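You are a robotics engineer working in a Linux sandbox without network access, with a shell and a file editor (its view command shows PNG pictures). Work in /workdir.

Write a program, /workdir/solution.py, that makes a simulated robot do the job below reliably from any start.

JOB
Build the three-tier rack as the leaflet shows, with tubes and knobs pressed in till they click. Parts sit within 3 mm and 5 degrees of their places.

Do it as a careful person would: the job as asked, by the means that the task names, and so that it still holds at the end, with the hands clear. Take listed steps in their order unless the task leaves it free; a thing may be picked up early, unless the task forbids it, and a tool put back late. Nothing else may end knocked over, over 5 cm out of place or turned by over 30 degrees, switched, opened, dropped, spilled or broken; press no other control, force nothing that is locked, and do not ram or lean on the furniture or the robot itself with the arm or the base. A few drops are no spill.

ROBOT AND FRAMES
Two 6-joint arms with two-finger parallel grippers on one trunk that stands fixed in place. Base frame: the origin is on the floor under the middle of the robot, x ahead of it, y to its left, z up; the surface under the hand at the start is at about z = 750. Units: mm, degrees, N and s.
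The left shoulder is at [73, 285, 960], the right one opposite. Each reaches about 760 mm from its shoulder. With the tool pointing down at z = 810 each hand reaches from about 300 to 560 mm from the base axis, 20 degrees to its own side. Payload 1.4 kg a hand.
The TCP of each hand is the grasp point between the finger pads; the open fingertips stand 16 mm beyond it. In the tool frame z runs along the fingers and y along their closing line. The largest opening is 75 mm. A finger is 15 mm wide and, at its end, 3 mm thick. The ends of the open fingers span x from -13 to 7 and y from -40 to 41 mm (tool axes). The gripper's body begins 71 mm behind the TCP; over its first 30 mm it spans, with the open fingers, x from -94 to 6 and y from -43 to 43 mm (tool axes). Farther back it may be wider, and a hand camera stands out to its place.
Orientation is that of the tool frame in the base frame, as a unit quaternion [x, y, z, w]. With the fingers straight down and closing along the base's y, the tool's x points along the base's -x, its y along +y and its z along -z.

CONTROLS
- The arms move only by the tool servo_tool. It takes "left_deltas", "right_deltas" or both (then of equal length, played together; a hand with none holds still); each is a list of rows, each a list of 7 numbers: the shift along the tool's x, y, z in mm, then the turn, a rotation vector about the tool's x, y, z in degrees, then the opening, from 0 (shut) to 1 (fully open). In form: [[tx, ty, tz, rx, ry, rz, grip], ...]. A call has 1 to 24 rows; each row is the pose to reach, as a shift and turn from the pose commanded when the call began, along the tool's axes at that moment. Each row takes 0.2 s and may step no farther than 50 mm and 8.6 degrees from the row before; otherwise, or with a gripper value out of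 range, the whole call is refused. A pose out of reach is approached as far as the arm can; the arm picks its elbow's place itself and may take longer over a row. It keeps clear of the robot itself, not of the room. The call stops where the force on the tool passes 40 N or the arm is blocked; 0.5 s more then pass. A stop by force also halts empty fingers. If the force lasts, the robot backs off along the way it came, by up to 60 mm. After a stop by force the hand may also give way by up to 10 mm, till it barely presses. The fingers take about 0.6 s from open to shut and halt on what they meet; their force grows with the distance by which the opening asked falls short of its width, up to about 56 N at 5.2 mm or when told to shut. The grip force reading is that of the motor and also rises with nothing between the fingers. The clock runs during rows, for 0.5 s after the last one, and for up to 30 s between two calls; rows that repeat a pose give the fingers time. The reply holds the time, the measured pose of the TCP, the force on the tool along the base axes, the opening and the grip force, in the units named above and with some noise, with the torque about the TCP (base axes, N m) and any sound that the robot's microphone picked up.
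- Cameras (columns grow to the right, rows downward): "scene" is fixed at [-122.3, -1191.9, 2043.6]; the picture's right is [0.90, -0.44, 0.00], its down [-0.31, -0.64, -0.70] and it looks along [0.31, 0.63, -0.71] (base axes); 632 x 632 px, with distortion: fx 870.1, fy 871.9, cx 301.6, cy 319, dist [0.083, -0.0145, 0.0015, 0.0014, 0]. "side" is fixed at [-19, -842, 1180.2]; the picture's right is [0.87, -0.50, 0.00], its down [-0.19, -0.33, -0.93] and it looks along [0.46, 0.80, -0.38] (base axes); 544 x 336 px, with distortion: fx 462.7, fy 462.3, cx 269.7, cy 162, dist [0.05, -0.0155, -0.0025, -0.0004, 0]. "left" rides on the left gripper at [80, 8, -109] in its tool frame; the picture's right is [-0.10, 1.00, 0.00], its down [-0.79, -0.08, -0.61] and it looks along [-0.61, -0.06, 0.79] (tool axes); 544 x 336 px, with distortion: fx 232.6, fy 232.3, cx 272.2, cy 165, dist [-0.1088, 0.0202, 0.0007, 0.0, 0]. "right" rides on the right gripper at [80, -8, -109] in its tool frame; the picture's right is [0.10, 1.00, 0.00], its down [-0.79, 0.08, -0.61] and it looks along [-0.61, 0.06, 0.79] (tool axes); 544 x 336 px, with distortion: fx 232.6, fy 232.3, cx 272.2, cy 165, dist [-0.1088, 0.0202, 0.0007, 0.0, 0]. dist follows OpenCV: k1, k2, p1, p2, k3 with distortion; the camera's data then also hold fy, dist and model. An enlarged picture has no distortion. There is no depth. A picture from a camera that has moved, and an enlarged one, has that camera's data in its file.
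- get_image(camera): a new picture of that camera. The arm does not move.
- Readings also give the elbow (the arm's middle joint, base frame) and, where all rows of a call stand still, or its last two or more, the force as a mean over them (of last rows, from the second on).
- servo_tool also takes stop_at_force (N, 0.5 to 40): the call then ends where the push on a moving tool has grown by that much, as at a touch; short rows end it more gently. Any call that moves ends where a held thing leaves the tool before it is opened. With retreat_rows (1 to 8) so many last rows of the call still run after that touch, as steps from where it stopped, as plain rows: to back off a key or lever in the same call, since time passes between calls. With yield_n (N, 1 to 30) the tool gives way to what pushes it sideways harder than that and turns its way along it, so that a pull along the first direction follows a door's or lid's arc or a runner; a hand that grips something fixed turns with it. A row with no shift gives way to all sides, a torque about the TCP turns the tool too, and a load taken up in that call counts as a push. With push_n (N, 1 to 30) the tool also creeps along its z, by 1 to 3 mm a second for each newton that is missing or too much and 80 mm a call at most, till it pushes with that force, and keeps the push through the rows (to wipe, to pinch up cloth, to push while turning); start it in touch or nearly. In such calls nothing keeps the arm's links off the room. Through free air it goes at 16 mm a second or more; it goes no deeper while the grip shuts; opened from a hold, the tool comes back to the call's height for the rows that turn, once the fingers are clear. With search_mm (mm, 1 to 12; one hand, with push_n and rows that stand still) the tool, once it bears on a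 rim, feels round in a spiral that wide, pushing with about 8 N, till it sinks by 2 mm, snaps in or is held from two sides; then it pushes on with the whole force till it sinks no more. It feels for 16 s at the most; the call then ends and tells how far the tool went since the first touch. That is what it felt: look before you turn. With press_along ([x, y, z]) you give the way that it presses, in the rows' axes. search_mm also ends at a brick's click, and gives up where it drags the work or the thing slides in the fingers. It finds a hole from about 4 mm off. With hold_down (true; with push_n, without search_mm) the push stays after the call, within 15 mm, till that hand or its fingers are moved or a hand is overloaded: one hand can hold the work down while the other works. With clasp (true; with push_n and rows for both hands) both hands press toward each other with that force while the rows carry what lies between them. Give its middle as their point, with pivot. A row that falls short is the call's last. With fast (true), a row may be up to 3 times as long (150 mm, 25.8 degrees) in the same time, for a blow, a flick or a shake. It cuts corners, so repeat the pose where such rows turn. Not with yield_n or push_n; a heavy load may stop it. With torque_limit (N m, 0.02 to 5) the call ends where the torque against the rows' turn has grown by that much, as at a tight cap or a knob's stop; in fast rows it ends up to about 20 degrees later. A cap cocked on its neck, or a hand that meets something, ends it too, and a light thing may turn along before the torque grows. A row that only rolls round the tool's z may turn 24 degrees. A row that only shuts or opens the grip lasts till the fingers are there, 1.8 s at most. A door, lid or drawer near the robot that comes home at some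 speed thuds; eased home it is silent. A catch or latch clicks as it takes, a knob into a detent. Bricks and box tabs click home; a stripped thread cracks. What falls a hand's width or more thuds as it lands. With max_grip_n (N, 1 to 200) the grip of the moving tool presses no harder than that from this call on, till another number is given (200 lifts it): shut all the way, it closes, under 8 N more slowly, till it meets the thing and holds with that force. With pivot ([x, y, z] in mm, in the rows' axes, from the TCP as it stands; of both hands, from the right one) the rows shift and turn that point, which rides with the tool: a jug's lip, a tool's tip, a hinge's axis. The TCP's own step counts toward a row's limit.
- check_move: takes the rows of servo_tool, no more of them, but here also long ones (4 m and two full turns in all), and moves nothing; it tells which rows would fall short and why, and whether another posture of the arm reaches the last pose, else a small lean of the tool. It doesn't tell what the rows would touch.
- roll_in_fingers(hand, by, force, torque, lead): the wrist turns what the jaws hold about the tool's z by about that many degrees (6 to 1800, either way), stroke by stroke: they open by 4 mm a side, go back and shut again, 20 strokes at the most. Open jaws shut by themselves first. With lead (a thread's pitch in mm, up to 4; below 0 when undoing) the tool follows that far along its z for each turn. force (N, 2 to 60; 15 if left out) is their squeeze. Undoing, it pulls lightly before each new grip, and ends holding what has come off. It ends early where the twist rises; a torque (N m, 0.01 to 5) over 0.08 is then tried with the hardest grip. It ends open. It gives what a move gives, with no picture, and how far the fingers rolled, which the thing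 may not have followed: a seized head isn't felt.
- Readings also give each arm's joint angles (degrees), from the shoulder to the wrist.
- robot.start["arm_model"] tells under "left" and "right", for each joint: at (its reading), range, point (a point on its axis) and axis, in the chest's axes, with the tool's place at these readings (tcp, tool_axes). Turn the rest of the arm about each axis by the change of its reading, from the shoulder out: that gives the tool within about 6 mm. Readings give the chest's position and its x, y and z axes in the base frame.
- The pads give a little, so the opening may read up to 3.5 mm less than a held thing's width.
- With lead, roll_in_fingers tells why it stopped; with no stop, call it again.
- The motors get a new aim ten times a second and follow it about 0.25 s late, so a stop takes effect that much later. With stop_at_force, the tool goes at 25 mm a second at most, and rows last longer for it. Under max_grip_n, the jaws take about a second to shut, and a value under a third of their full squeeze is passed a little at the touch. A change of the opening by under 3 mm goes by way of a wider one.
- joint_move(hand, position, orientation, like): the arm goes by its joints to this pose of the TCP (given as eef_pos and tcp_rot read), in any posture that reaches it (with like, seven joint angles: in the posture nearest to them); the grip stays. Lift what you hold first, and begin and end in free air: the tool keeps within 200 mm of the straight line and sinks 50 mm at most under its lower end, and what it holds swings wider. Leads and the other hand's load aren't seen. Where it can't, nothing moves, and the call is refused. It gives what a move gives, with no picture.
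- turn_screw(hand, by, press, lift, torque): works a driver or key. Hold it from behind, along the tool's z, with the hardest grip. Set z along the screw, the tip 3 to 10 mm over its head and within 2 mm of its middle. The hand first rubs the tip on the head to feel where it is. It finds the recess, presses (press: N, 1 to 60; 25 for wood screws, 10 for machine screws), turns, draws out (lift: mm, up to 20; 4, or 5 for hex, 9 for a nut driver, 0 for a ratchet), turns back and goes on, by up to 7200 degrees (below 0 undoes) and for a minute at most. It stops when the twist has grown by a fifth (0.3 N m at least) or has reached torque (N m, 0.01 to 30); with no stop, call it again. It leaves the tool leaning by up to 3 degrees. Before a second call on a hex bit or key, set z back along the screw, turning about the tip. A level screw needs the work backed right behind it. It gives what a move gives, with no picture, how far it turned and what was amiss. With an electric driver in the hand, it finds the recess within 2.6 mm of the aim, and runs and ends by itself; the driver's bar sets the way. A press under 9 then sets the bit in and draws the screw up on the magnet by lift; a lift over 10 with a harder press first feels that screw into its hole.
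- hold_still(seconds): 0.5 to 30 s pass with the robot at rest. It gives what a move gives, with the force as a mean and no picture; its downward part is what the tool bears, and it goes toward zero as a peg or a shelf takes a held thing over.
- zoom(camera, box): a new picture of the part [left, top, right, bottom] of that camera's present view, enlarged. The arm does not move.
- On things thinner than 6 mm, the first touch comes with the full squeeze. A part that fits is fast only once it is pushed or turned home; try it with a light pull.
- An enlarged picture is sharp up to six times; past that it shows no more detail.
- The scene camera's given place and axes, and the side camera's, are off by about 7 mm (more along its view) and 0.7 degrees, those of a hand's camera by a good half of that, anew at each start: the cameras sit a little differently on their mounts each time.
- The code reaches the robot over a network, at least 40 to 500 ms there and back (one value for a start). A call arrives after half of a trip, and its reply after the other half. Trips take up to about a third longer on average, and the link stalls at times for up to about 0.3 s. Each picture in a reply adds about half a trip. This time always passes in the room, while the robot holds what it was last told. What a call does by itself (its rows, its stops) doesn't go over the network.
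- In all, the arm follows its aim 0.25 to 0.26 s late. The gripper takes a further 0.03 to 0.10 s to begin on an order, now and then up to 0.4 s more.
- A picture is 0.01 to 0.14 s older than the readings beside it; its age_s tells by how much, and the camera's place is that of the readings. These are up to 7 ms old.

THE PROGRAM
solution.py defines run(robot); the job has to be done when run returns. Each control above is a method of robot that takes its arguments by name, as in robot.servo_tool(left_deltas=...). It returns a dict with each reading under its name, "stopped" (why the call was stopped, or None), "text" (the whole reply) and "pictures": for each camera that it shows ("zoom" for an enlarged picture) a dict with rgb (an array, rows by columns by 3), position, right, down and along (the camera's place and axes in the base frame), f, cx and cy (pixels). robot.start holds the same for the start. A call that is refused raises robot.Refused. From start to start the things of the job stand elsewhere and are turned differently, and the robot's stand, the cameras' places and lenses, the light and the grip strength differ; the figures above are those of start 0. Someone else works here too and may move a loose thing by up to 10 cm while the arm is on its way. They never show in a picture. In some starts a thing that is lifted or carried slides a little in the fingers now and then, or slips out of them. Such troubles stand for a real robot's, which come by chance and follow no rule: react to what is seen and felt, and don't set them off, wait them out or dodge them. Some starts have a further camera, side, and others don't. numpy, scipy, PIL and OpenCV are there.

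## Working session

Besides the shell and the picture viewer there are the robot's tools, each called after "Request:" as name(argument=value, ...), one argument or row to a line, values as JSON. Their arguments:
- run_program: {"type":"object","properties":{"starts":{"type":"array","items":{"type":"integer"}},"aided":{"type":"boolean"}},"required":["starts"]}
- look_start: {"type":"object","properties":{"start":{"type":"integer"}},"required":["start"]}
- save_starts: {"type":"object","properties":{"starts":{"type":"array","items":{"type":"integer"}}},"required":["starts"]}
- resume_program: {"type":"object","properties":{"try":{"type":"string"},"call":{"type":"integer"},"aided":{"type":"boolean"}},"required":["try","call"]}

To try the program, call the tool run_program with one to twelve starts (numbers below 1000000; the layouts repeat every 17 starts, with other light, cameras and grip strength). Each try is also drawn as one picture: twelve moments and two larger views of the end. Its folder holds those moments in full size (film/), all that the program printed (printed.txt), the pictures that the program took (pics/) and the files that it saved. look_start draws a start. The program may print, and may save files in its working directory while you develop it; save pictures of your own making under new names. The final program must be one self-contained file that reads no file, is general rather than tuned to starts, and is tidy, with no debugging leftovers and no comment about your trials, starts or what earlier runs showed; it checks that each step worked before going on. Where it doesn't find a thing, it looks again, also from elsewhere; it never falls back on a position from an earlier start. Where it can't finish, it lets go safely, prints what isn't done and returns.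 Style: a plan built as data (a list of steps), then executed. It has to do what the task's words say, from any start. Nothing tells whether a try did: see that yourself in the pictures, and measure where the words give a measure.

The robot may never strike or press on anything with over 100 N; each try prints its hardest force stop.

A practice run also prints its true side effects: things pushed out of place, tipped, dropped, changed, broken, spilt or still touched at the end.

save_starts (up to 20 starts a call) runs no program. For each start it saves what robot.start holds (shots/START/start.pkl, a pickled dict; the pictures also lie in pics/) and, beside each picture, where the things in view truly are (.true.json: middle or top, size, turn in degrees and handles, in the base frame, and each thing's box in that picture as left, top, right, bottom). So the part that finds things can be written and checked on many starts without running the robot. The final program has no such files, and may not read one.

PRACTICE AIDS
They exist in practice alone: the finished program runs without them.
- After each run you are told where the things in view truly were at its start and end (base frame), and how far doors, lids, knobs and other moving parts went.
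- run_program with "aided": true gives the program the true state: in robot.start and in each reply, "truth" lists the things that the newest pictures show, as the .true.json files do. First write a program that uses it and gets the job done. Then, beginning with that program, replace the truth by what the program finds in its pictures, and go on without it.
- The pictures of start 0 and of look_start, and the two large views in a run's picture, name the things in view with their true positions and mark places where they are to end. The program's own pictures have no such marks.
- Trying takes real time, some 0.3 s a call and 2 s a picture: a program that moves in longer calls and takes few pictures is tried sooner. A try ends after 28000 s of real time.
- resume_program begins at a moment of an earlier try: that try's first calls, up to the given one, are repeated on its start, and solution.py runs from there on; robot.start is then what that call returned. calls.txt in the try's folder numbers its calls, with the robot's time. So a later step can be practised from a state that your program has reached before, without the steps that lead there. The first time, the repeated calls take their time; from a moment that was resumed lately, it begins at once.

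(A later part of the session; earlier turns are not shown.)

```bash
cd /workdir; cat src/c_tkinds.py src/j_job.py
```

```text
# ---------------------------------------------------------------- the kinds of part, how to grasp them, and the plan

Colour = namedtuple("Colour", "tint leeway shade")      # log(red / green), log(blue / green); lightness against the table
Grasp = namedtuple("Grasp", "pose width opening release cost")  # the tool in the part's frame; openings to come and go with
Fall = namedtuple("Fall", "pose spans")     # a way to lie; (turn from its axis, point, width) for each way to span it then
Step = namedtuple("Step", "action kind tier needed", defaults=[True])   # a method of Builder; the tier that the part goes onto

LEANS = (-8, 2, 12, 21, 26, 31, 37, 44)
TIER = TRAY_HEIGHT + TUBE_LENGTH
TABLE_COLOUR = Colour((0, 0), (0.13, 0.15), (0.5, 9))


def pinch(point, heading, lean, width, opening, reach=8.0, cost=0.0, release=None):
    """A grasp that has this point of the part between the pads, so far beyond the TCP."""
    pose = move(*point) @ pointing(heading, lean) @ move(z=-reach)
    return Grasp(pose, width, opening, release or opening, cost + ((lean - 22) / 16) ** 2)


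def tray_grasps():
    walls = [((73.5 * s, y, -20), 90) for s in (1, -1) for y in (0, 14, -14)]
    walls += [((x, 53.5 * s, -20), 0) for s in (1, -1) for x in (32, -32, 50, -50)]
    return [pinch(point, heading + turn, lean, 3, 24, cost=(math.hypot(*point[:2]) - 60) / 40 + abs(point[1] * heading) / 2500)
            for point, heading in walls for turn in (0, 180) for lean in LEANS]


def divider_grasps():
    return [pinch((0, 0, 31), heading, lean, 4, 22) for heading in (90, -90) for lean in LEANS]


def tube_grasps():
    return [pinch((0, 0, 54), heading, lean, 14, 34, reach=3) for heading in range(0, 360, 20) for lean in LEANS]


def knob_grasps():
    """By the head; higher up and with a narrower opening where there is little room."""
    ways = [(13.5, 36, 0, LEANS), (13.5, 28, 1, LEANS), (16, 28, 3, (*LEANS[2::2], 48, 51))]
    return [pinch((0, 0, height), heading, lean, 18, opening, cost=cost)
            for height, opening, cost, leans in ways for heading in range(0, 360, 20) for lean in leans]


def cup_grasps():
    """By the wall opposite the hook, with the inner finger kept in the middle of the opening, or across both sides."""
    leans = (*LEANS, 50)
    by_wall = [pinch((-18.75, 0.24 * (lean - 26) * s, 36), 90 * s, lean, 2.5, 22, release=12) for s in (1, -1) for lean in leans]
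    return by_wall + [pinch((x, 0, 36), heading, lean, 46, 64, cost=-x / 15, release=54)
                      for x in (0, -15) for heading in (0, 180) for lean in leans]


def laid(shape, pose):
    """The same attitude with the axis along x, the middle over the origin and the lowest point on the ground."""
    axes = rz(-bearing(pose[:3, 2])) @ make_pose(pose[:3, :3], 0)
    x, y, _ = apply(axes, shape.middle)
    return move(-x, -y, -apply(axes, shape.corners)[:, 2].min()) @ axes


def lying_grasps(fall):
    """Grasps that just clear the ground. With the greatest lean the hand can turn the part upright and stay clear of it."""
    grasps = []
    for (turn, point, width), side, lean in itertools.product(fall.spans, (0, 180), (2, 12, 21, 31, 38, 45)):
        lengthwise = abs(rz(turn)[:3, 1] @ fall.pose[:3, 2])
        if not 0.25 < lengthwise < 0.97:
            point = apply(fall.pose, point)
            reach = max(6, 16 - (point[2] - 1.5 - 7 * math.sin(lean * RAD)) / math.cos(lean * RAD))
            grasps.append(pinch(point, turn + side, lean, width, width + 20, reach, 2 * lengthwise - excess(lean, 22, 18)))
    return [grasp._replace(pose=inv(fall.pose) @ grasp.pose) for grasp in grasps]


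class Kind:
    """What is known of one kind of part.

    period: the turn about its z after which it looks the same (0 if round).
    stand: the height of its origin over what it stands on.
    seats: its places in the frame of its tier's tray.
    entry, depth, leeway: the points that enter first, how far they go in, and how far off they may be in x and y.
    cell, shortlist: the spacing of the places where it is looked for, and how many of them are tried.
    wobble: by how much it may be tilted as it stands.
    aside: how far beside its seat it is lined up, where the cameras see it better.
    lookalikes: turns after which it could be mistaken for itself.
    falls: (tilt, roll, spans) for the ways in which it may lie once it has fallen over.
    ground: the height over the table of what it stands on, and how sure that is.
    """

    def __init__(self, name, shape, colour, count, grasps, period, stand, weight, seats, entry, depth, leeway,
                 clicks=False, cell=5, shortlist=700, wobble=1.0, aside=0.0, lookalikes=(), falls=(), ground=(4, 5)):
        self.name, self.shape, self.colour, self.count, self.grasps = name, shape, colour, count, grasps
        self.period, self.stand, self.weight, self.seats = period, stand, weight, seats
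        self.entry, self.depth, self.leeway, self.clicks = np.array(entry, float), depth, np.array(leeway), clicks
        self.cell, self.shortlist, self.wobble, self.aside = cell, shortlist, wobble, aside
        self.lookalikes, self.ground = [np.eye(4), *lookalikes], ground
        self.falls = [Fall(laid(shape, ry(tilt) @ rz(roll)), spans) for tilt, roll, spans in falls]
        self.convincing = 0.5 + 3 / shape.radius    # small outlines fit by chance more easily

    def twins(self):
        """The turns about its z that leave it the same."""
        return [rz(angle) for angle in range(0, 360, self.period or 20)]

    def fall_of(self, pose):
        """The way in which a part in this pose lies, or None if it stands."""
        telling = 1 if self.period else UP
        nearest = min(self.falls, key=lambda fall: norm((fall.pose - pose)[2, :3] * telling), default=None)
        return nearest if pose[2, 2] < 0.7 else None

    def eased(self, fall):
        """How to lay a part that lies in this way: the same, or a stage nearer to level if it is head down."""
        return next((nearer for nearer, way in zip(self.falls, self.falls[1:]) if way is fall and way.pose[2, 2] < -0.3), fall)

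    def postures(self, step, fall=None):
        """Its poses on the table, every so many degrees: standing, or lying in one way."""
        pose = fall.pose if fall else move(z=self.stand)
        return [rz(angle) @ pose for angle in range(0, 360 if abs(pose[2, 2]) < 0.9 else self.period or 1, step)]


def tray_kind(name, colour, feet=False):
    return Kind(name, tray_shape(feet), colour, 1, tray_grasps(), 180, TRAY_HEIGHT + FOOT_HEIGHT * feet, 1.0,
                [move(z=TIER)], [(*post, -TRAY_HEIGHT) for post in POSTS], PIN_LENGTH, (1.3, 1.3), cell=7, shortlist=350,
                wobble=2.5)


GREEN = tray_kind("green tray", Colour((-0.28, -0.17), (0.2, 0.16), (0.2, 9)), feet=True)
PINK = tray_kind("pink tray", Colour((0.52, 0.14), (0.3, 0.16), (0.2, 9)))
CREAM = tray_kind("cream tray", Colour((0.04, -0.2), (0.09, 0.14), (0.4, 9)))
TRAYS = [GREEN, PINK, CREAM]
DIVIDER = Kind("divider", divider_shape(), Colour((0.22, -1.3), (0.2, 0.65), (0.2, 9)), 3, divider_grasps(), 180, 0.0, 0.2,
               [move(z=3 - TRAY_HEIGHT)], [(0, 49, 0), (0, -49, 0)], 31.6, (0.7, 1.8), cell=4, ground=(8.5, 1))
TUBE = Kind("tube", tube_shape(), Colour((0, 0), (0.14, 0.16), (0.55, 9)), 8, tube_grasps(), 0, STUB_LENGTH + 4, 0.2,
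            [move(*post) for post in POSTS], [(0, 0, -STUB_LENGTH)], STUB_LENGTH, (1.0, 1.0), True, 4, 30000,
            falls=[(90, 0, [(0, (0, 0, 48), 14)])])
KNOB = Kind("knob", knob_shape(), Colour((-0.02, 0.05), (0.16, 0.2), (0.1, 0.75)), 4, knob_grasps(), 0, STUB_LENGTH, 0.1,
            [move(*post) for post in POSTS], [(0, 0, -STUB_LENGTH)], STUB_LENGTH, (1.0, 1.0), True, 3, 30000,
            falls=[(90, 0, [(0, (0, 0, 5.5), 18), (90, (0, 0, 2), 32)]), (125, 0, [(0, (0, 0, 5.5), 18), (90, (0, 0, 2), 32)]),
                   (180, 0, [(turn, (0, 0, 6), 18) for turn in range(0, 180, 30)])])
CUP = Kind("cup", cup_shape(), Colour((-0.45, 0.38), (0.35, 0.28), (0.05, 9)), 2, cup_grasps(), 360, 0.0, 0.25,
           [rz(angle) @ move(-96.2, 0, -45.3) for angle in (0, 180)], [(26.6, 16, 33.2), (26.6, -16, 33.2)], 12.1, (1.0, 1.5),
           cell=4, shortlist=300, wobble=6.0, aside=24.0, lookalikes=[rz(90), rz(180), rz(270)],
           falls=[(90, 180, [(0, (0, 0, 34), 46)]), (76.5, 0, [(0, (0, 0, 34), 46)]),
                  (90, 90, [(0, (4, 0, 38), 48)]), (90, 270, [(0, (4, 0, 38), 48)])])
KINDS = [*TRAYS, CUP, DIVIDER, TUBE, KNOB]

PLAN = [
    Step("clear_site", CUP, 2, needed=False), Step("clear_site", KNOB, 2, needed=False),
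    Step("found_rack", GREEN, 0),                                           # leaflet, step 1
    Step("lay_ready", CUP, 2, needed=False), Step("lay_ready", KNOB, 2, needed=False),
    Step("fill_seat", DIVIDER, 0), *[Step("fill_seat", TUBE, 0)] * 4,       # step 2
    Step("fill_seat", PINK, 0),                                             # step 3
    Step("fill_seat", DIVIDER, 1), *[Step("fill_seat", TUBE, 1)] * 4,       # step 4
    Step("fill_seat", CREAM, 1),                                            # step 5
    Step("fill_seat", DIVIDER, 2), *[Step("fill_seat", KNOB, 2)] * 4,       # step 6
    *[Step("fill_seat", CUP, 2)] * 2,                                       # step 7
]


# ---------------------------------------------------------------- the job

ROUNDS, TROUBLES = 16, 7    # for one step


class Builder(Bench):
    def __init__(self, robot):
        super().__init__(robot)
        self.site, self.trays, self.refusal = None, [], robot.Refused

    def loose(self, kind):
        return [part for part in self.parts if part.kind is kind and part.parent is None and part.seat is None]

    def holder(self):
        return next((arm for arm in self.arms if arm.held), None)

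    # ---- deciding

    def planner(self, part, foresee=False):
        """A planner for a part on the bench as it is, or as it will be once the rack stands."""
        if not foresee:
            return Planner(part, self.room([part]))
        room = self.room([p for p in self.parts if p is part or p.kind not in (CUP, KNOB)])
        return Planner(part, room._replace(cloud=np.vstack([room.cloud, rack_cloud(self.site, part.kind is CUP)])))

    def detour(self, planner, later, goals):
        """The best way to stand a part where it is handier, or else to turn a fallen one to where it can be righted."""
        part = planner.part
        places = free_places(self, part, np.vstack([planner.room.cloud, later.room.cloud]))
        if part.kind is DIVIDER:
            block_is_empty = self.block is not None and not self.loose(TUBE)
            return planner.regrip(self.arms, places + [self.block] * block_is_empty, goals)
        stands = part.kind is not TUBE
        option = planner.detour(self.arms, places, later, goals) if stands else None
        if option is None and part.fall:
            goals = table_goals(part.kind, places[:4]) if stands else goals
            return planner.detour(self.arms, places, planner, goals, part.kind.eased(part.fall))
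        return option

    def weigh(self, parts, seats, least_gap):
        """The best way to fill one of the seats with one of the parts, or else to put a part where it is handier."""
        nearest = sorted(parts, key=lambda part: norm(part.middle() - self.site[:3, 3]))[:4]
        planners = [Planner(part, self.room([part]), least_gap) for part in nearest]
        best = by_cost(option._replace(cost=option.cost + 2 * rank + 0.3 * order)
                       for rank, goals in enumerate(seats) for order, planner in enumerate(planners)
                       if (option := planner.direct(self.arms, goals)))
        for planner in planners:
            if best is None or best.cost > AWKWARD:
                option = self.detour(planner, planner, sum(seats, []))
                best = by_cost([best, option and option._replace(cost=option.cost + 5)])
        return best

    def choose(self, parts, seats):
        """The next move for one of these parts. If there is none, they have to be looked for anew."""
        best = self.weigh(parts, seats, SAFE_GAP) or self.weigh(parts, seats, BRUSHING_GAP)
        if best is None:
            for part in parts:
                if part.parent is None and part.kind is not GREEN:
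                    self.lose(part)
            raise Trouble(f"there is no way to take a {parts[0].kind.name} to its place")
        return best

    def at_hand(self, kind):
        """The parts of a kind to go on with: the one in hand, or else the loose ones."""
        if arm := self.holder():
            if arm.held.kind is kind:
                return [arm.held]
            self.put_away(arm)
        if not self.loose(kind):
            self.search([kind])
        for part in self.loose(kind):
            if part.doubtful:
                self.examine(part)
        if not self.loose(kind):
            self.phantoms = []
            raise Trouble(f"no {kind.name} is to be seen")
        return self.loose(kind)

    def astray(self, part):
        """Whether a loose part has ended up on the rack or in it."""
        x, y, _ = np.abs(apply(inv(self.site), part.middle()))
        return x < 115 and y < 55

    def spare_one(self, dividers):
        """All but the divider that best allows the far reach to the top tray."""
        goals, = seat_goals(DIVIDER, top_tray(self.site))
        best = by_cost(self.planner(part).direct(self.arms, goals) for part in dividers)
        return [part for part in dividers if best is None or part is not best.part]

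    # ---- taking and letting go

    def pick(self, option):
        """Measure the part from above and take it. Says whether it was still where the option assumed."""
        arm, part, grasp = option.arm, option.part, option.grasp

        def tool(height=0.0):
            return move(z=height) @ part.world() @ grasp.pose

        def stayed(expected, shift):
            change = offset(tool(), expected)
            return norm(change[:3]) < shift and norm(change[3:]) < 7

        expected = tool()
        with arm.heading_for(expected):
            self.travel(arm, arm.joints(tool(HOVER)))
            arm.set_grip(grasp.opening)
            if self.locate(arm, part) is not part or not stayed(expected, 12):
                return False
            arm.trust_look()
            expected = tool()
            arm.slide(tool(HOVER - 15), tool(22))
            arm.settle(2.0)
            arm.slide(tool(), pace=6)
            arm.settle(1.5)
            seen = self.fit([self.view(arm, part.corners(12))], [part])
            if not (stayed(expected, 5) if seen else arm.setbacks_near(expected)):
                part.doubtful = bool(part.fall)
                arm.rise(HOVER)
                raise Trouble(f"the {part.kind.name} is not between the fingers")
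            self.lift(arm, part, grasp)
        return True

    def lift(self, arm, part, grasp):
        """Shut the fingers on a part, raise it, and measure how it sits in them."""
        taken = arm.take(part, grasp)
        arm.rise(HOVER)
        if not taken:
            self.lose(part)
            self.phantoms.append(part)
            raise Trouble(f"the fingers did not close on the {part.kind.name}")
        arm.check_hold()
        self.fit([self.view(arm, part.corners(12))], [part])

    def set_down(self, arm, goal, regrip=None):
        """Stand the part in hand on the table and measure it there, or take it up again at once with another grasp."""
        part = arm.held

        def tool(height):
            return move(z=height) @ goal.pose @ inv(part.pose)

        with arm.heading_for(tool(0)):
            self.travel(arm, arm.joints(tool(HOVER)))
            arm.check_hold()
            self.fit([self.view(arm, part.corners(12))], [part])
            arm.slide(tool(HOVER - 15), tool(12))
            arm.settle(1.5)
            arm.slide(tool(-4), pace=4)
        arm.let_go()
        if regrip:
            arm.slide(part.world() @ regrip.pose, pace=5)
            arm.settle(1.5)
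            self.lift(arm, part, regrip)
        else:
            arm.rise(HOVER)
            self.locate(arm, part)

    def put_away(self, arm):
        """Stand the part in hand at any free place, or else lay it there."""
        part, kind, planner = arm.held, arm.held.kind, self.planner(arm.held)
        places = free_places(self, part, planner.room.cloud)
        option = planner.direct([arm], table_goals(kind, places)) or planner.direct([arm], goals_as_held(part, places))
        if option is None:
            raise Trouble(f"there is no place to put the {kind.name} down")
        self.set_down(arm, option.goal)

    def carry_out(self, option):
        """Take the part, unless it is in hand, and put it where the option says. Says whether it is now seated."""
        if option.arm.held or self.pick(option):
            if option.goal.tray:
                Fitting(self, option.arm, option.goal).run()
                return True
            self.set_down(option.arm, option.goal, option.regrip)
        return False

    # ---- the actions of the plan; each makes one move at most and says whether its step is done

    def clear_site(self, step):
        """Move the parts of a kind out from where the rack is to stand."""
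        footprint = KDTree(rack_cloud(self.site)[:, :2])
        for part in self.at_hand(step.kind):
            if part.parent or footprint.query(apply(part.world(), part.shape.cloud)[:, :2])[0].min() < 22:
                goals = sum(seat_goals(step.kind, top_tray(self.site)), [])
                option = self.detour(self.planner(part), self.planner(part, foresee=True), goals)
                if option is None:
                    raise Trouble(f"a {part.kind.name} is in the way and cannot be moved")
                return self.carry_out(option)
        return True

    def found_rack(self, step):
        """Stand the green tray level at the site."""
        tray, = self.at_hand(step.kind)
        pose = tray.world()
        turn = min(angle_between(pose[:3, 0], sign * self.site[:3, 0]) for sign in (1, -1))
        if tray.parent or norm(pose[:3, 3] - self.site[:3, 3]) > 14 or turn > 8 or angle_between(pose[:3, 2], UP) > 2.5:
            return self.carry_out(self.choose([tray], [[Goal(self.site @ twin, None) for twin in GREEN.twins()]]))
        tray.seat, tray.drift = Goal(pose, None), RACK_DRIFT
        self.site, self.trays = pose, [tray]
        return True

    def lay_ready(self, step):
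        """While there is still room, put the parts of a kind where each can go straight to its seat on the top tray."""
        seats = seat_goals(step.kind, top_tray(self.site))
        planners = {part: self.planner(part, foresee=True) for part in self.at_hand(step.kind)}
        for goals in seats[:len(planners)]:
            best = None if self.holder() else by_cost(planner.direct(self.arms, goals) for planner in planners.values())
            if best is None or best.cost > HANDY:
                option = by_cost(self.detour(self.planner(part), planner, goals) for part, planner in planners.items())
                if option and (self.holder() or option.cost < (best.cost - 2 if best else LOST_CAUSE)):
                    return self.carry_out(option)
            if best:
                del planners[best.part]
        return not self.holder()

    def fill_seat(self, step):
        """Put one more part of a kind into its seat."""
        tray = self.trays[step.tier]
        seats = seat_goals(step.kind, tray, [part for part in self.parts if part.parent is tray])
        self.site, parts = self.trays[0].world(), self.at_hand(step.kind)
        parts = [part for part in parts if self.astray(part)] or parts
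        option = self.choose(self.spare_one(parts) if step.kind is DIVIDER and len(parts) > 1 else parts, seats)
        seated = self.carry_out(option)
        if seated and step.kind in TRAYS:
            self.trays.append(option.part)
        return seated

    # ---- running the plan

    def prepare(self):
        self.calibrate()
        self.survey()
        self.site = choose_site(self, self.at_hand(GREEN)[0])

    def perform(self, step):
        """Repeat a step's action till it is done, backing off after any trouble."""
        troubles = 0
        for _ in range(ROUNDS):
            try:
                self.back_off()
                if getattr(self, step.action)(step):
                    return
            except (Trouble, self.refusal) as trouble:
                troubles += 1
                print("Starting over:", trouble)
                if troubles == TROUBLES:
                    break
        if step.needed:
            raise Trouble(f"the {step.kind.name} did not get to its place")

    def back_off(self):
        """Get the hands into free air, and look for whatever has been lost."""
        for arm in self.arms:
            if arm.held and not arm.holds():
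                self.lose(arm.held)
                arm.held = None
                arm.set_grip(arm.grasp.opening)
            if self.room([arm.held]).clearance(arm, arm.q, arm.opening, arm.load()) < 8:
                arm.relax()
                arm.rise(55)
        if self.lost and not self.holder():
            kinds, self.lost = [part.kind for part in self.lost], []
            self.search(kinds)

    def finish(self):
        """Put down whatever is still in hand, and take the hands away."""
        for _ in range(3):
            try:
                self.back_off()
                if arm := self.holder():
                    self.put_away(arm)
                for arm in self.arms:
                    self.park(arm)
                return
            except (Trouble, self.refusal) as trouble:
                print("Clearing the hands again:", trouble)


def run(robot):
    builder, to_do = Builder(robot), list(PLAN)
    try:
        builder.prepare()
        while to_do:
            builder.perform(to_do[0])
            del to_do[0]
    except (Trouble, robot.Refused) as trouble:
        print("Giving up:", trouble)
    builder.finish()
    missing = [f"{step.kind.name} (tier {step.tier + 1})" for step in to_do if step.needed]
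    print("Not in place: " + ", ".join(missing) if missing else "The rack is built.")
```

```bash
cd /workdir; cat src/i_fitting.py src/z_dev.py; cat ed.py dryall.sh
```

```text
# ---------------------------------------------------------------- putting a part into its seat

PRESS_FORCES = (7, 11, 15, 19, 24, 29)
DITHER = [(0, 0), (0, 0), (-0.6, 0), (1.2, 0), (-0.6, 0.6), (0, -1.2)]


class Fitting:
    """One go at seating the part in an arm's hand, with the other hand's camera watching from the side if it can."""

    def __init__(self, bench, arm, goal):
        self.bench, self.arm, self.goal = bench, arm, goal
        self.part, self.kind = arm.held, arm.held.kind
        self.eyes, self.aim = [arm], np.zeros(2)

    def tool(self, gap, aside=0.0):
        """The tool's pose that has the entry points this far over where they are aimed."""
        return self.goal.over(self.kind, gap, aside) @ move(*self.aim) @ inv(self.part.pose)

    def watch(self):
        """Measure the part against its seat. Gives how far each entry point is from where it has to end."""
        bench, part, kind, tray = self.bench, self.part, self.kind, self.goal.tray
        pegs = [p for p in bench.parts if p.parent is tray and p.kind is TUBE and kind in TRAYS]
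        around = apply(self.goal.world(), kind.entry[:, None] + box(*[(-28, 28)] * 3)).reshape(-1, 3)
        views = [bench.view(arm, np.vstack([part.corners(10), around])) for arm in self.eyes]
        if not bench.fit(views, [part], pegs or [tray], helpers=[tray] * bool(pegs)):
            raise Trouble(f"the {kind.name} and its seat are not both to be seen")
        for arm in self.eyes:
            arm.trust_look()
        return apply(inv(self.goal.world()) @ part.world(), kind.entry) - kind.entry

    def arrive(self):
        bench, arm, kind, watcher = self.bench, self.arm, self.kind, self.bench.other(self.arm)
        bench.travel(arm, arm.joints(self.goal.arrival(kind) @ inv(self.part.pose)))
        arm.check_hold()
        points = np.vstack([apply(self.goal.over(kind, gap), kind.entry) for gap in (0, 6, 14, 25)])
        screens = solids_of(p for p in bench.parts if p not in (self.part, self.goal.tray) and not (kind in TRAYS and p.seat))
        watcher.forget_look()
        place = viewpoint(bench, watcher, arm, [arm.q, arm.joints(self.tool(-kind.depth))], points, screens)
        if place is None:
            bench.park(watcher)
        else:
            bench.travel(watcher, place)
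            self.eyes = bench.arms
        try:
            self.watch()
        except Trouble:
            bench.find_rack(bench.other(arm) if place is not None else arm, self.goal.tray)
            raise

    def line_up(self):
        """Bring the entry points just over their place, correcting by sight. Gives their height."""
        kind = self.kind
        for tries in range(5):
            self.arm.run_up(self.tool(10 if kind.aside else 4, kind.aside))
            error = self.watch()
            if (np.abs(error[:, :2] + [kind.aside, 0] - self.aim) < (0.8 + 0.15 * tries) * kind.leeway).all():
                break
        return error[:, 2].mean()

    def move_in(self):
        """Bring a part that was lined up beside its seat in sideways, till it leans on the tray."""
        for gap, beyond in ((13, 2), (16, 4), (20, 6)):
            self.arm.slide(self.tool(gap, self.kind.aside / 2), self.tool(gap, -beyond), pace=3)
            if self.watch()[:, 0].min() > -self.kind.leeway[0]:
                return
        raise Trouble(f"the {self.kind.name} does not get to the tray")

    def enter(self):
        """Lower it gently. Where it rests on an edge instead, aim the other way next time."""
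        arm, kind = self.arm, self.kind
        for dither in DITHER:
            self.aim = np.clip(self.aim + dither, -2, 2)
            height, probe = self.line_up(), min(12, 0.55 * kind.depth)
            arm.heard = False
            if kind.aside:
                self.move_in()
                arm.slide(self.tool(-probe, -1.5), pace=3)
            else:
                arm.sink(-self.goal.world()[:3, 2], height - kind.depth + probe)
            with contextlib.suppress(Trouble):  # a tray that tips under the part isn't recognised
                error = self.watch()
                if error[:, 2].max() < kind.depth - 2.5 and np.abs(error[:, :2]).max() < 3.5:
                    return
                self.aim -= 0.6 * error[:, :2].mean(0)
            arm.slide(self.tool(6), pace=5)
        raise Trouble(f"the {kind.name} does not go in")

    def press(self):
        """Push ever harder till the click is heard, and say whether it was."""
        arm, kind = self.arm, self.kind
        arm.slide(self.tool(-kind.depth), pace=4)
        for force in PRESS_FORCES:
            if arm.heard or (self.tool(-kind.depth) - arm.hand.pose)[2, 3] > 4:
                break
            arm.push(-force * self.goal.world()[:3, 2], apply(self.part.world(), kind.entry[0]))
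        arm.relax()
        return arm.heard

    def press_home(self):
        """Without a click the fingertips may have come down on the post, so it is gripped higher for a second try."""
        arm = self.arm
        if self.press():
            return
        self.watch()
        arm.let_go()
        arm.slide(move(z=3.5) @ self.part.world() @ arm.grasp.pose, pace=3)
        arm.settle(1.0)
        if not arm.take(self.part, arm.grasp):
            raise Trouble(f"the fingers did not close on the {self.kind.name}")
        self.watch()
        if not self.press():
            raise Trouble(f"the {self.kind.name} did not click")

    def lower_home(self):
        """Lower it all the way; where it is free to be off to one side, lift it a little and centre it."""
        kind = self.kind
        for tries in range(4):
            self.arm.slide(self.tool(-kind.depth - 2), pace=4)
            error = self.watch()
            height, sideways = error[:, 2].max(), error[:, 1].mean()
            if kind.aside and abs(sideways) > 1.2 + 0.2 * tries and tries < 3:
                self.aim[1] -= 0.7 * sideways
                self.arm.slide(self.tool(4 - kind.depth), pace=3)
            elif height < 2 + tries:
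                return
        raise Trouble(f"the {kind.name} does not go all the way in")

    def verify(self):
        """Measure the part once it has been let go. If it is not in its place it counts as loose."""
        part = self.part
        part.set_seated(self.goal)
        part.cov = spread(1.5, 1.5, 1.5, 1.5, 1.5, 1.5)
        try:
            self.watch()
            change = offset(*(pose @ move(*part.shape.middle) for pose in (part.pose, self.goal.pose)))
            if not part.kind.clicks and (norm(change[:3]) > 2.6 or norm(change[3:]) > 4.5):
                raise Trouble(f"the {part.kind.name} does not sit in its place")
        except Trouble:
            if not part.kind.clicks:
                part.set_loose(part.world())
                raise

    def run(self):
        with self.arm.heading_for(self.goal.world() @ inv(self.part.pose)):
            self.arrive()
            self.enter()
            (self.press_home if self.kind.clicks else self.lower_home)()
        self.arm.let_go()
        self.arm.rise(45)
        self.verify()


# ================================================================ DEV ONLY
import pickle as _pk, time as _tm, os as _os, traceback as _tb, sys as _sys
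np.set_printoptions(precision=1, suppress=True, linewidth=170, sign=' ')
class _D: log=None; n=0; calls=0; t=0; fits=0; truth={}; save=True; pics=[]
def L(*a):
    if _D.log is None:_D.log=open('log.txt','w')
    print(f'[{_D.calls} {_D.t:.0f}s]',*a,file=_D.log,flush=True)
class _Rec:
    keep=True
    def __init__(s,r):s._r=r;s.start=r.start;s.Refused=r.Refused;s._f=open('rec.pkl' if s.keep else '/dev/null','wb');s._keep('start',{},r.start)
    def _keep(s,name,kw,rep):
        _D.t=rep.get('time_s',_D.t);d=dict(rep);d.pop('text',None)
        d['pictures']={k:{**p,'rgb':cv2.imencode('.png',p['rgb'])[1]} for k,p in (rep.get('pictures') or {}).items() if k in('left','right','zoom')}
        _pk.dump((name,kw,d),s._f);s._f.flush()
        for t in rep.get('truth') or []:_D.truth.setdefault(t['name'],[]).append(t)
    def __getattr__(s,name):
        def f(**kw):
            rep=getattr(s._r,name)(**kw);_D.calls+=1;s._keep(name,kw,rep)
            for k in rep:
                if 'leant' in k:L('LEANT',k);print(k)
            if rep.get('stopped') or rep.get('heard'):L(name,'STOP',rep.get('stopped'),'HEARD',rep.get('heard'))
            return rep
        return f
def draw_fit(f,name):
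    ims=[]
    for v in f.views:
        im=(255*(np.clip(v.image[:,:,::-1],0,255)/255)**.6).astype(np.uint8).copy()
        for t in f.traces:
            if t.view is v:
                e=t.rows@f.step;w=t.window(.6);pl,st=t.match(e,w/2)
                for u,ok in zip(t.pixels+t.normals*e[:,None],(abs(pl-e)<w)&(st>.4)):cv2.circle(im,tuple(np.round(u*16).astype(int)),12,(0,255,0) if ok else (0,0,255),-1,cv2.LINE_AA,4)
        ims.append(cv2.resize(im,(544,336)))
    cv2.imwrite(name,np.hstack(ims),[cv2.IMWRITE_JPEG_QUALITY,85])
_Fit=Fit.__init__
def _fit(s,views,parts,scenery=(),rank=0):
    t=_tm.process_time();_Fit(s,views,parts,scenery,rank);_D.fits+=1
    nm=lambda p:getattr(getattr(p,'kind',None),'name','fingers').split()[0]
    if views[0].lens.distortion is None or nm(parts[0])=='fingers':
        L(f'  fit{_D.fits} r{rank} {_tm.process_time()-t:.2f}s s{s.surprise():.1f}',*[f'{nm(p)} {s.quality(p):.2f}'+str([f"{a:.2f}/{len(t.points)}" for t,a in s.shares.items() if t.part is p]).replace("'","") for p in parts],parts[0].world()[:3,3],f'col {colour_share(views[0],parts[0]):.2f}' if hasattr(parts[0],'kind') else '')
        if _D.save:draw_fit(s,f'f{_D.fits:03d}.jpg')
Fit.__init__=_fit
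_sb=Bench.solve_bias
def _solve(s,sights,tray):
    w=_sb(s,sights,tray);L('bias',*[np.r_[a.bias,offset(a.footing@move(*arm_base(a.side)),move(*arm_base(a.side)))[:5]].round(1).tolist() for a in s.arms],w,tray.pose[:3,3]);return w
Bench.solve_bias=_solve
def show_parts(b):
    for p in b.parts:
        T=p.world();L('part',p.kind.name,p.middle(),f'yaw {bearing(T[:3,0]):.1f} tilt {angle_between(T[:3,2],UP):.1f} bottom {p.bottom():.1f}')
def _wrap(cls,name,after=None,before=None):
    f=getattr(cls,name)
    def g(s,*a,**k):
        if before:before(s,*a,**k)
        r=f(s,*a,**k)
        if after:after(s,r,*a,**k)
        return r
    setattr(cls,name,g)
def _tool(T):
    return f'{T[:3,3]} hd {bearing(-T[:3,0]+T[:3,2]*1e-3):.0f} lean {angle_between(T[:3,2],-UP):.0f}'
def _opt(o):
    return f'{o.part.kind.name} at {o.part.middle()} {o.arm.name} cost {o.cost:.1f} pick {_tool(o.part.world()@o.grasp.pose)} place {_tool(o.goal.world()@o.grasp.pose)} {"seat" if o.goal.tray else "TABLE"}'
_wrap(Builder,'pick',lambda s,r,o:L('picked',r,f'open {o.arm.opening:.1f}','inhand',offset(inv(o.part.pose),o.grasp.pose) if r else ''),lambda s,o:L('PICK',_opt(o)))
_wrap(Fitting,'watch',lambda s,r:L('watch',len(s.eyes),str(r).replace('\n',''),'rot',offset(inv(s.goal.world())@s.part.world(),np.eye(4))[3:],'miss',s.arm.miss()[:3],'inhand',offset(inv(s.part.pose),s.arm.grasp.pose) if s.arm.held else '','aim',s.aim))
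_wrap(Arm,'push',lambda s,r,f,p:L('push',f,s.hand.pose[:3,3],s.heard))
_wrap(Arm,'set_grip',lambda s,r,o:L('grip',s.name,o,f'{s.opening:.1f}','miss',s.miss()))
_wrap(Bench,'travel',lambda s,r,a,q:L('travel',a.name,_tool(a.hand.pose),'miss',a.miss()[:3]))
_wrap(Bench,'examine',lambda s,r,p:L('EXAMINED',p.kind.name,p.middle(),f'axis {bearing(p.pose[:3,2]):.0f} tilt {angle_between(p.pose[:3,2],UP):.0f}',p in s.parts))
def _surveyed(s,r):
    show_parts(s);L('missing',{k.name:s.missing(k) for k in KINDS if s.missing(k)})
_wrap(Bench,'survey',_surveyed)
def draw_map(s,name):
    im=cv2.cvtColor((60+np.clip(s.space,0,40)*2+80*(s.space>0)).astype(np.uint8),cv2.COLOR_GRAY2BGR);im=cv2.resize(im,None,fx=3,fy=3,interpolation=0)
    for c,col in [(s.fixtures,(0,120,200)),(rack_cloud(s.site)[::5],(255,0,0))]+[(apply(p.world(),p.shape.cloud),(0,0,255)) for p in s.parts]:
        for u in ((c[:,:2]-[BENCH[0][0],BENCH[1][0]])*3/MAP_CELL+1).astype(int):cv2.circle(im,tuple(u),0,col)
    cv2.imwrite(name,im.transpose(1,0,2)[::-1,::-1])
class _P(_pk.Pickler):
    def persistent_id(s,o):
        if isinstance(o,Kind):return 'K'+o.name
        if isinstance(o,Shape):return 'S'+[k.name for k in KINDS if k.shape is o][0]
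        if isinstance(o,_Rec):return 'R'
        if isinstance(o,type) and issubclass(o,Exception):return 'CTrouble'
        if isinstance(o,type) and o.__module__==__name__:return 'C'+o.__name__
class _U(_pk.Unpickler):
    def persistent_load(s,i):
        if i=='R':return s.robot
        if i[0]=='C':return globals()[i[1:]]
        k=[k for k in KINDS if k.name==i[1:]][0];return k if i[0]=='K' else k.shape
def load_state(path,robot=None):
    u=_U(open(path,'rb'));u.robot=robot;return u.load()
def _save(s,n):
    _P(open(f'state_{_D.calls:04d}.pkl','wb')).dump((n,_D.calls,s))
def _act(name):
    f=getattr(Builder,name)
    def act(s,step):
        _save(s,_D.n)
        try:return f(s,step)
        except Trouble as e:L('TROUBLE',repr(e),'|'.join(f.name for f in _tb.extract_tb(e.__traceback__)[1:] if f.name not in('g','f')));raise
    setattr(Builder,name,act)
for _n in {s.action for s in PLAN}:_act(_n)
_perform=Builder.perform
def _per(s,step):
    if _D.n<0:draw_map(s,'map.png');L('site',s.site[:3,3],bearing(s.site[:3,0]));_D.n=0
    L('======== STEP',_D.n,step.action,step.kind.name,step.tier)
    _perform(s,step)
    _D.n+=1
    if _D.n>=_D.stop:raise SystemExit
Builder.perform=_per
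_run=run
def run(robot):
    t=_tm.process_time();R=_Rec(robot);_D.n=-1
    cfg={};exec(open('/workdir/dev.cfg').read(),cfg);_D.stop=cfg.get('stop',99)
    if cfg.get('exp'):
        g=dict(globals());exec(open(cfg['exp']).read(),g);return g['exp'](R)
    if cfg.get('peek'):
        for c in ('left','right'):robot.get_image(camera=c)
        for c,bx in cfg['peek'].items():robot.zoom(camera=c,box=bx)
        return
    try:
        if robot.start['time_s']>0:
            import glob
            best=None
            for path in cfg['resume']:
                st=load_state(path,R)
                d=sum(norm(np.delete(np.array(robot.start[a.name+'_joint angles']),2)-a.reading) for a in st[2].arms) if 'left_joint angles' in robot.start else 0
                if best is None or d<best[0]:best=(d,st,path)
            _D.n,_D.calls,b=best[1];L('resume',best[2],best[0])
            for step in PLAN[_D.n:]:b.perform(step)
            b.finish()
        else:_run(R)
    except SystemExit:pass
    except Exception:L(_tb.format_exc());print(_tb.format_exc()[-400:])
    import resource;print(f'step {_D.n} calls {_D.calls} sim {_D.t:.0f}s cpu {_tm.process_time()-t:.0f}s mem {resource.getrusage(0).ru_maxrss//1024}')
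def sub(path,a,b,count=1):
    path='/workdir/src/'+[f for f in __import__('os').listdir('/workdir/src') if f.startswith(path)][0]
    s=open(path).read(); assert s.count(a)>=1,(path,a); assert count!=1 or s.count(a)==1,('many',path,a); open(path,'w').write(s.replace(a,b,count))
def between(path,a,b,new):
    """replace from the start of a up to (not including) b"""
    path='/workdir/src/'+[f for f in __import__('os').listdir('/workdir/src') if f.startswith(path)][0]
    s=open(path).read(); i=s.index(a); j=s.index(b,i+1) if b else len(s); open(path,'w').write(s[:i]+new+s[j:])
#!/bin/bash
cd /workdir; for n in ${@:-0 1 2 3 4 5 6 7 8 9 10 11 12 13 14 15 16}; do echo $n; done | xargs -P2 -I{} sh -c 'timeout 250 python3 dry.py {} 2>&1 | grep -v "^Starting" | tail -3 || echo {} timeout' | sed -u 's/ diR[0-9.]* tuR[0-9.]* tuR[0-9.]* tuR[0-9.]* tuR[0-9.]*//g'
```

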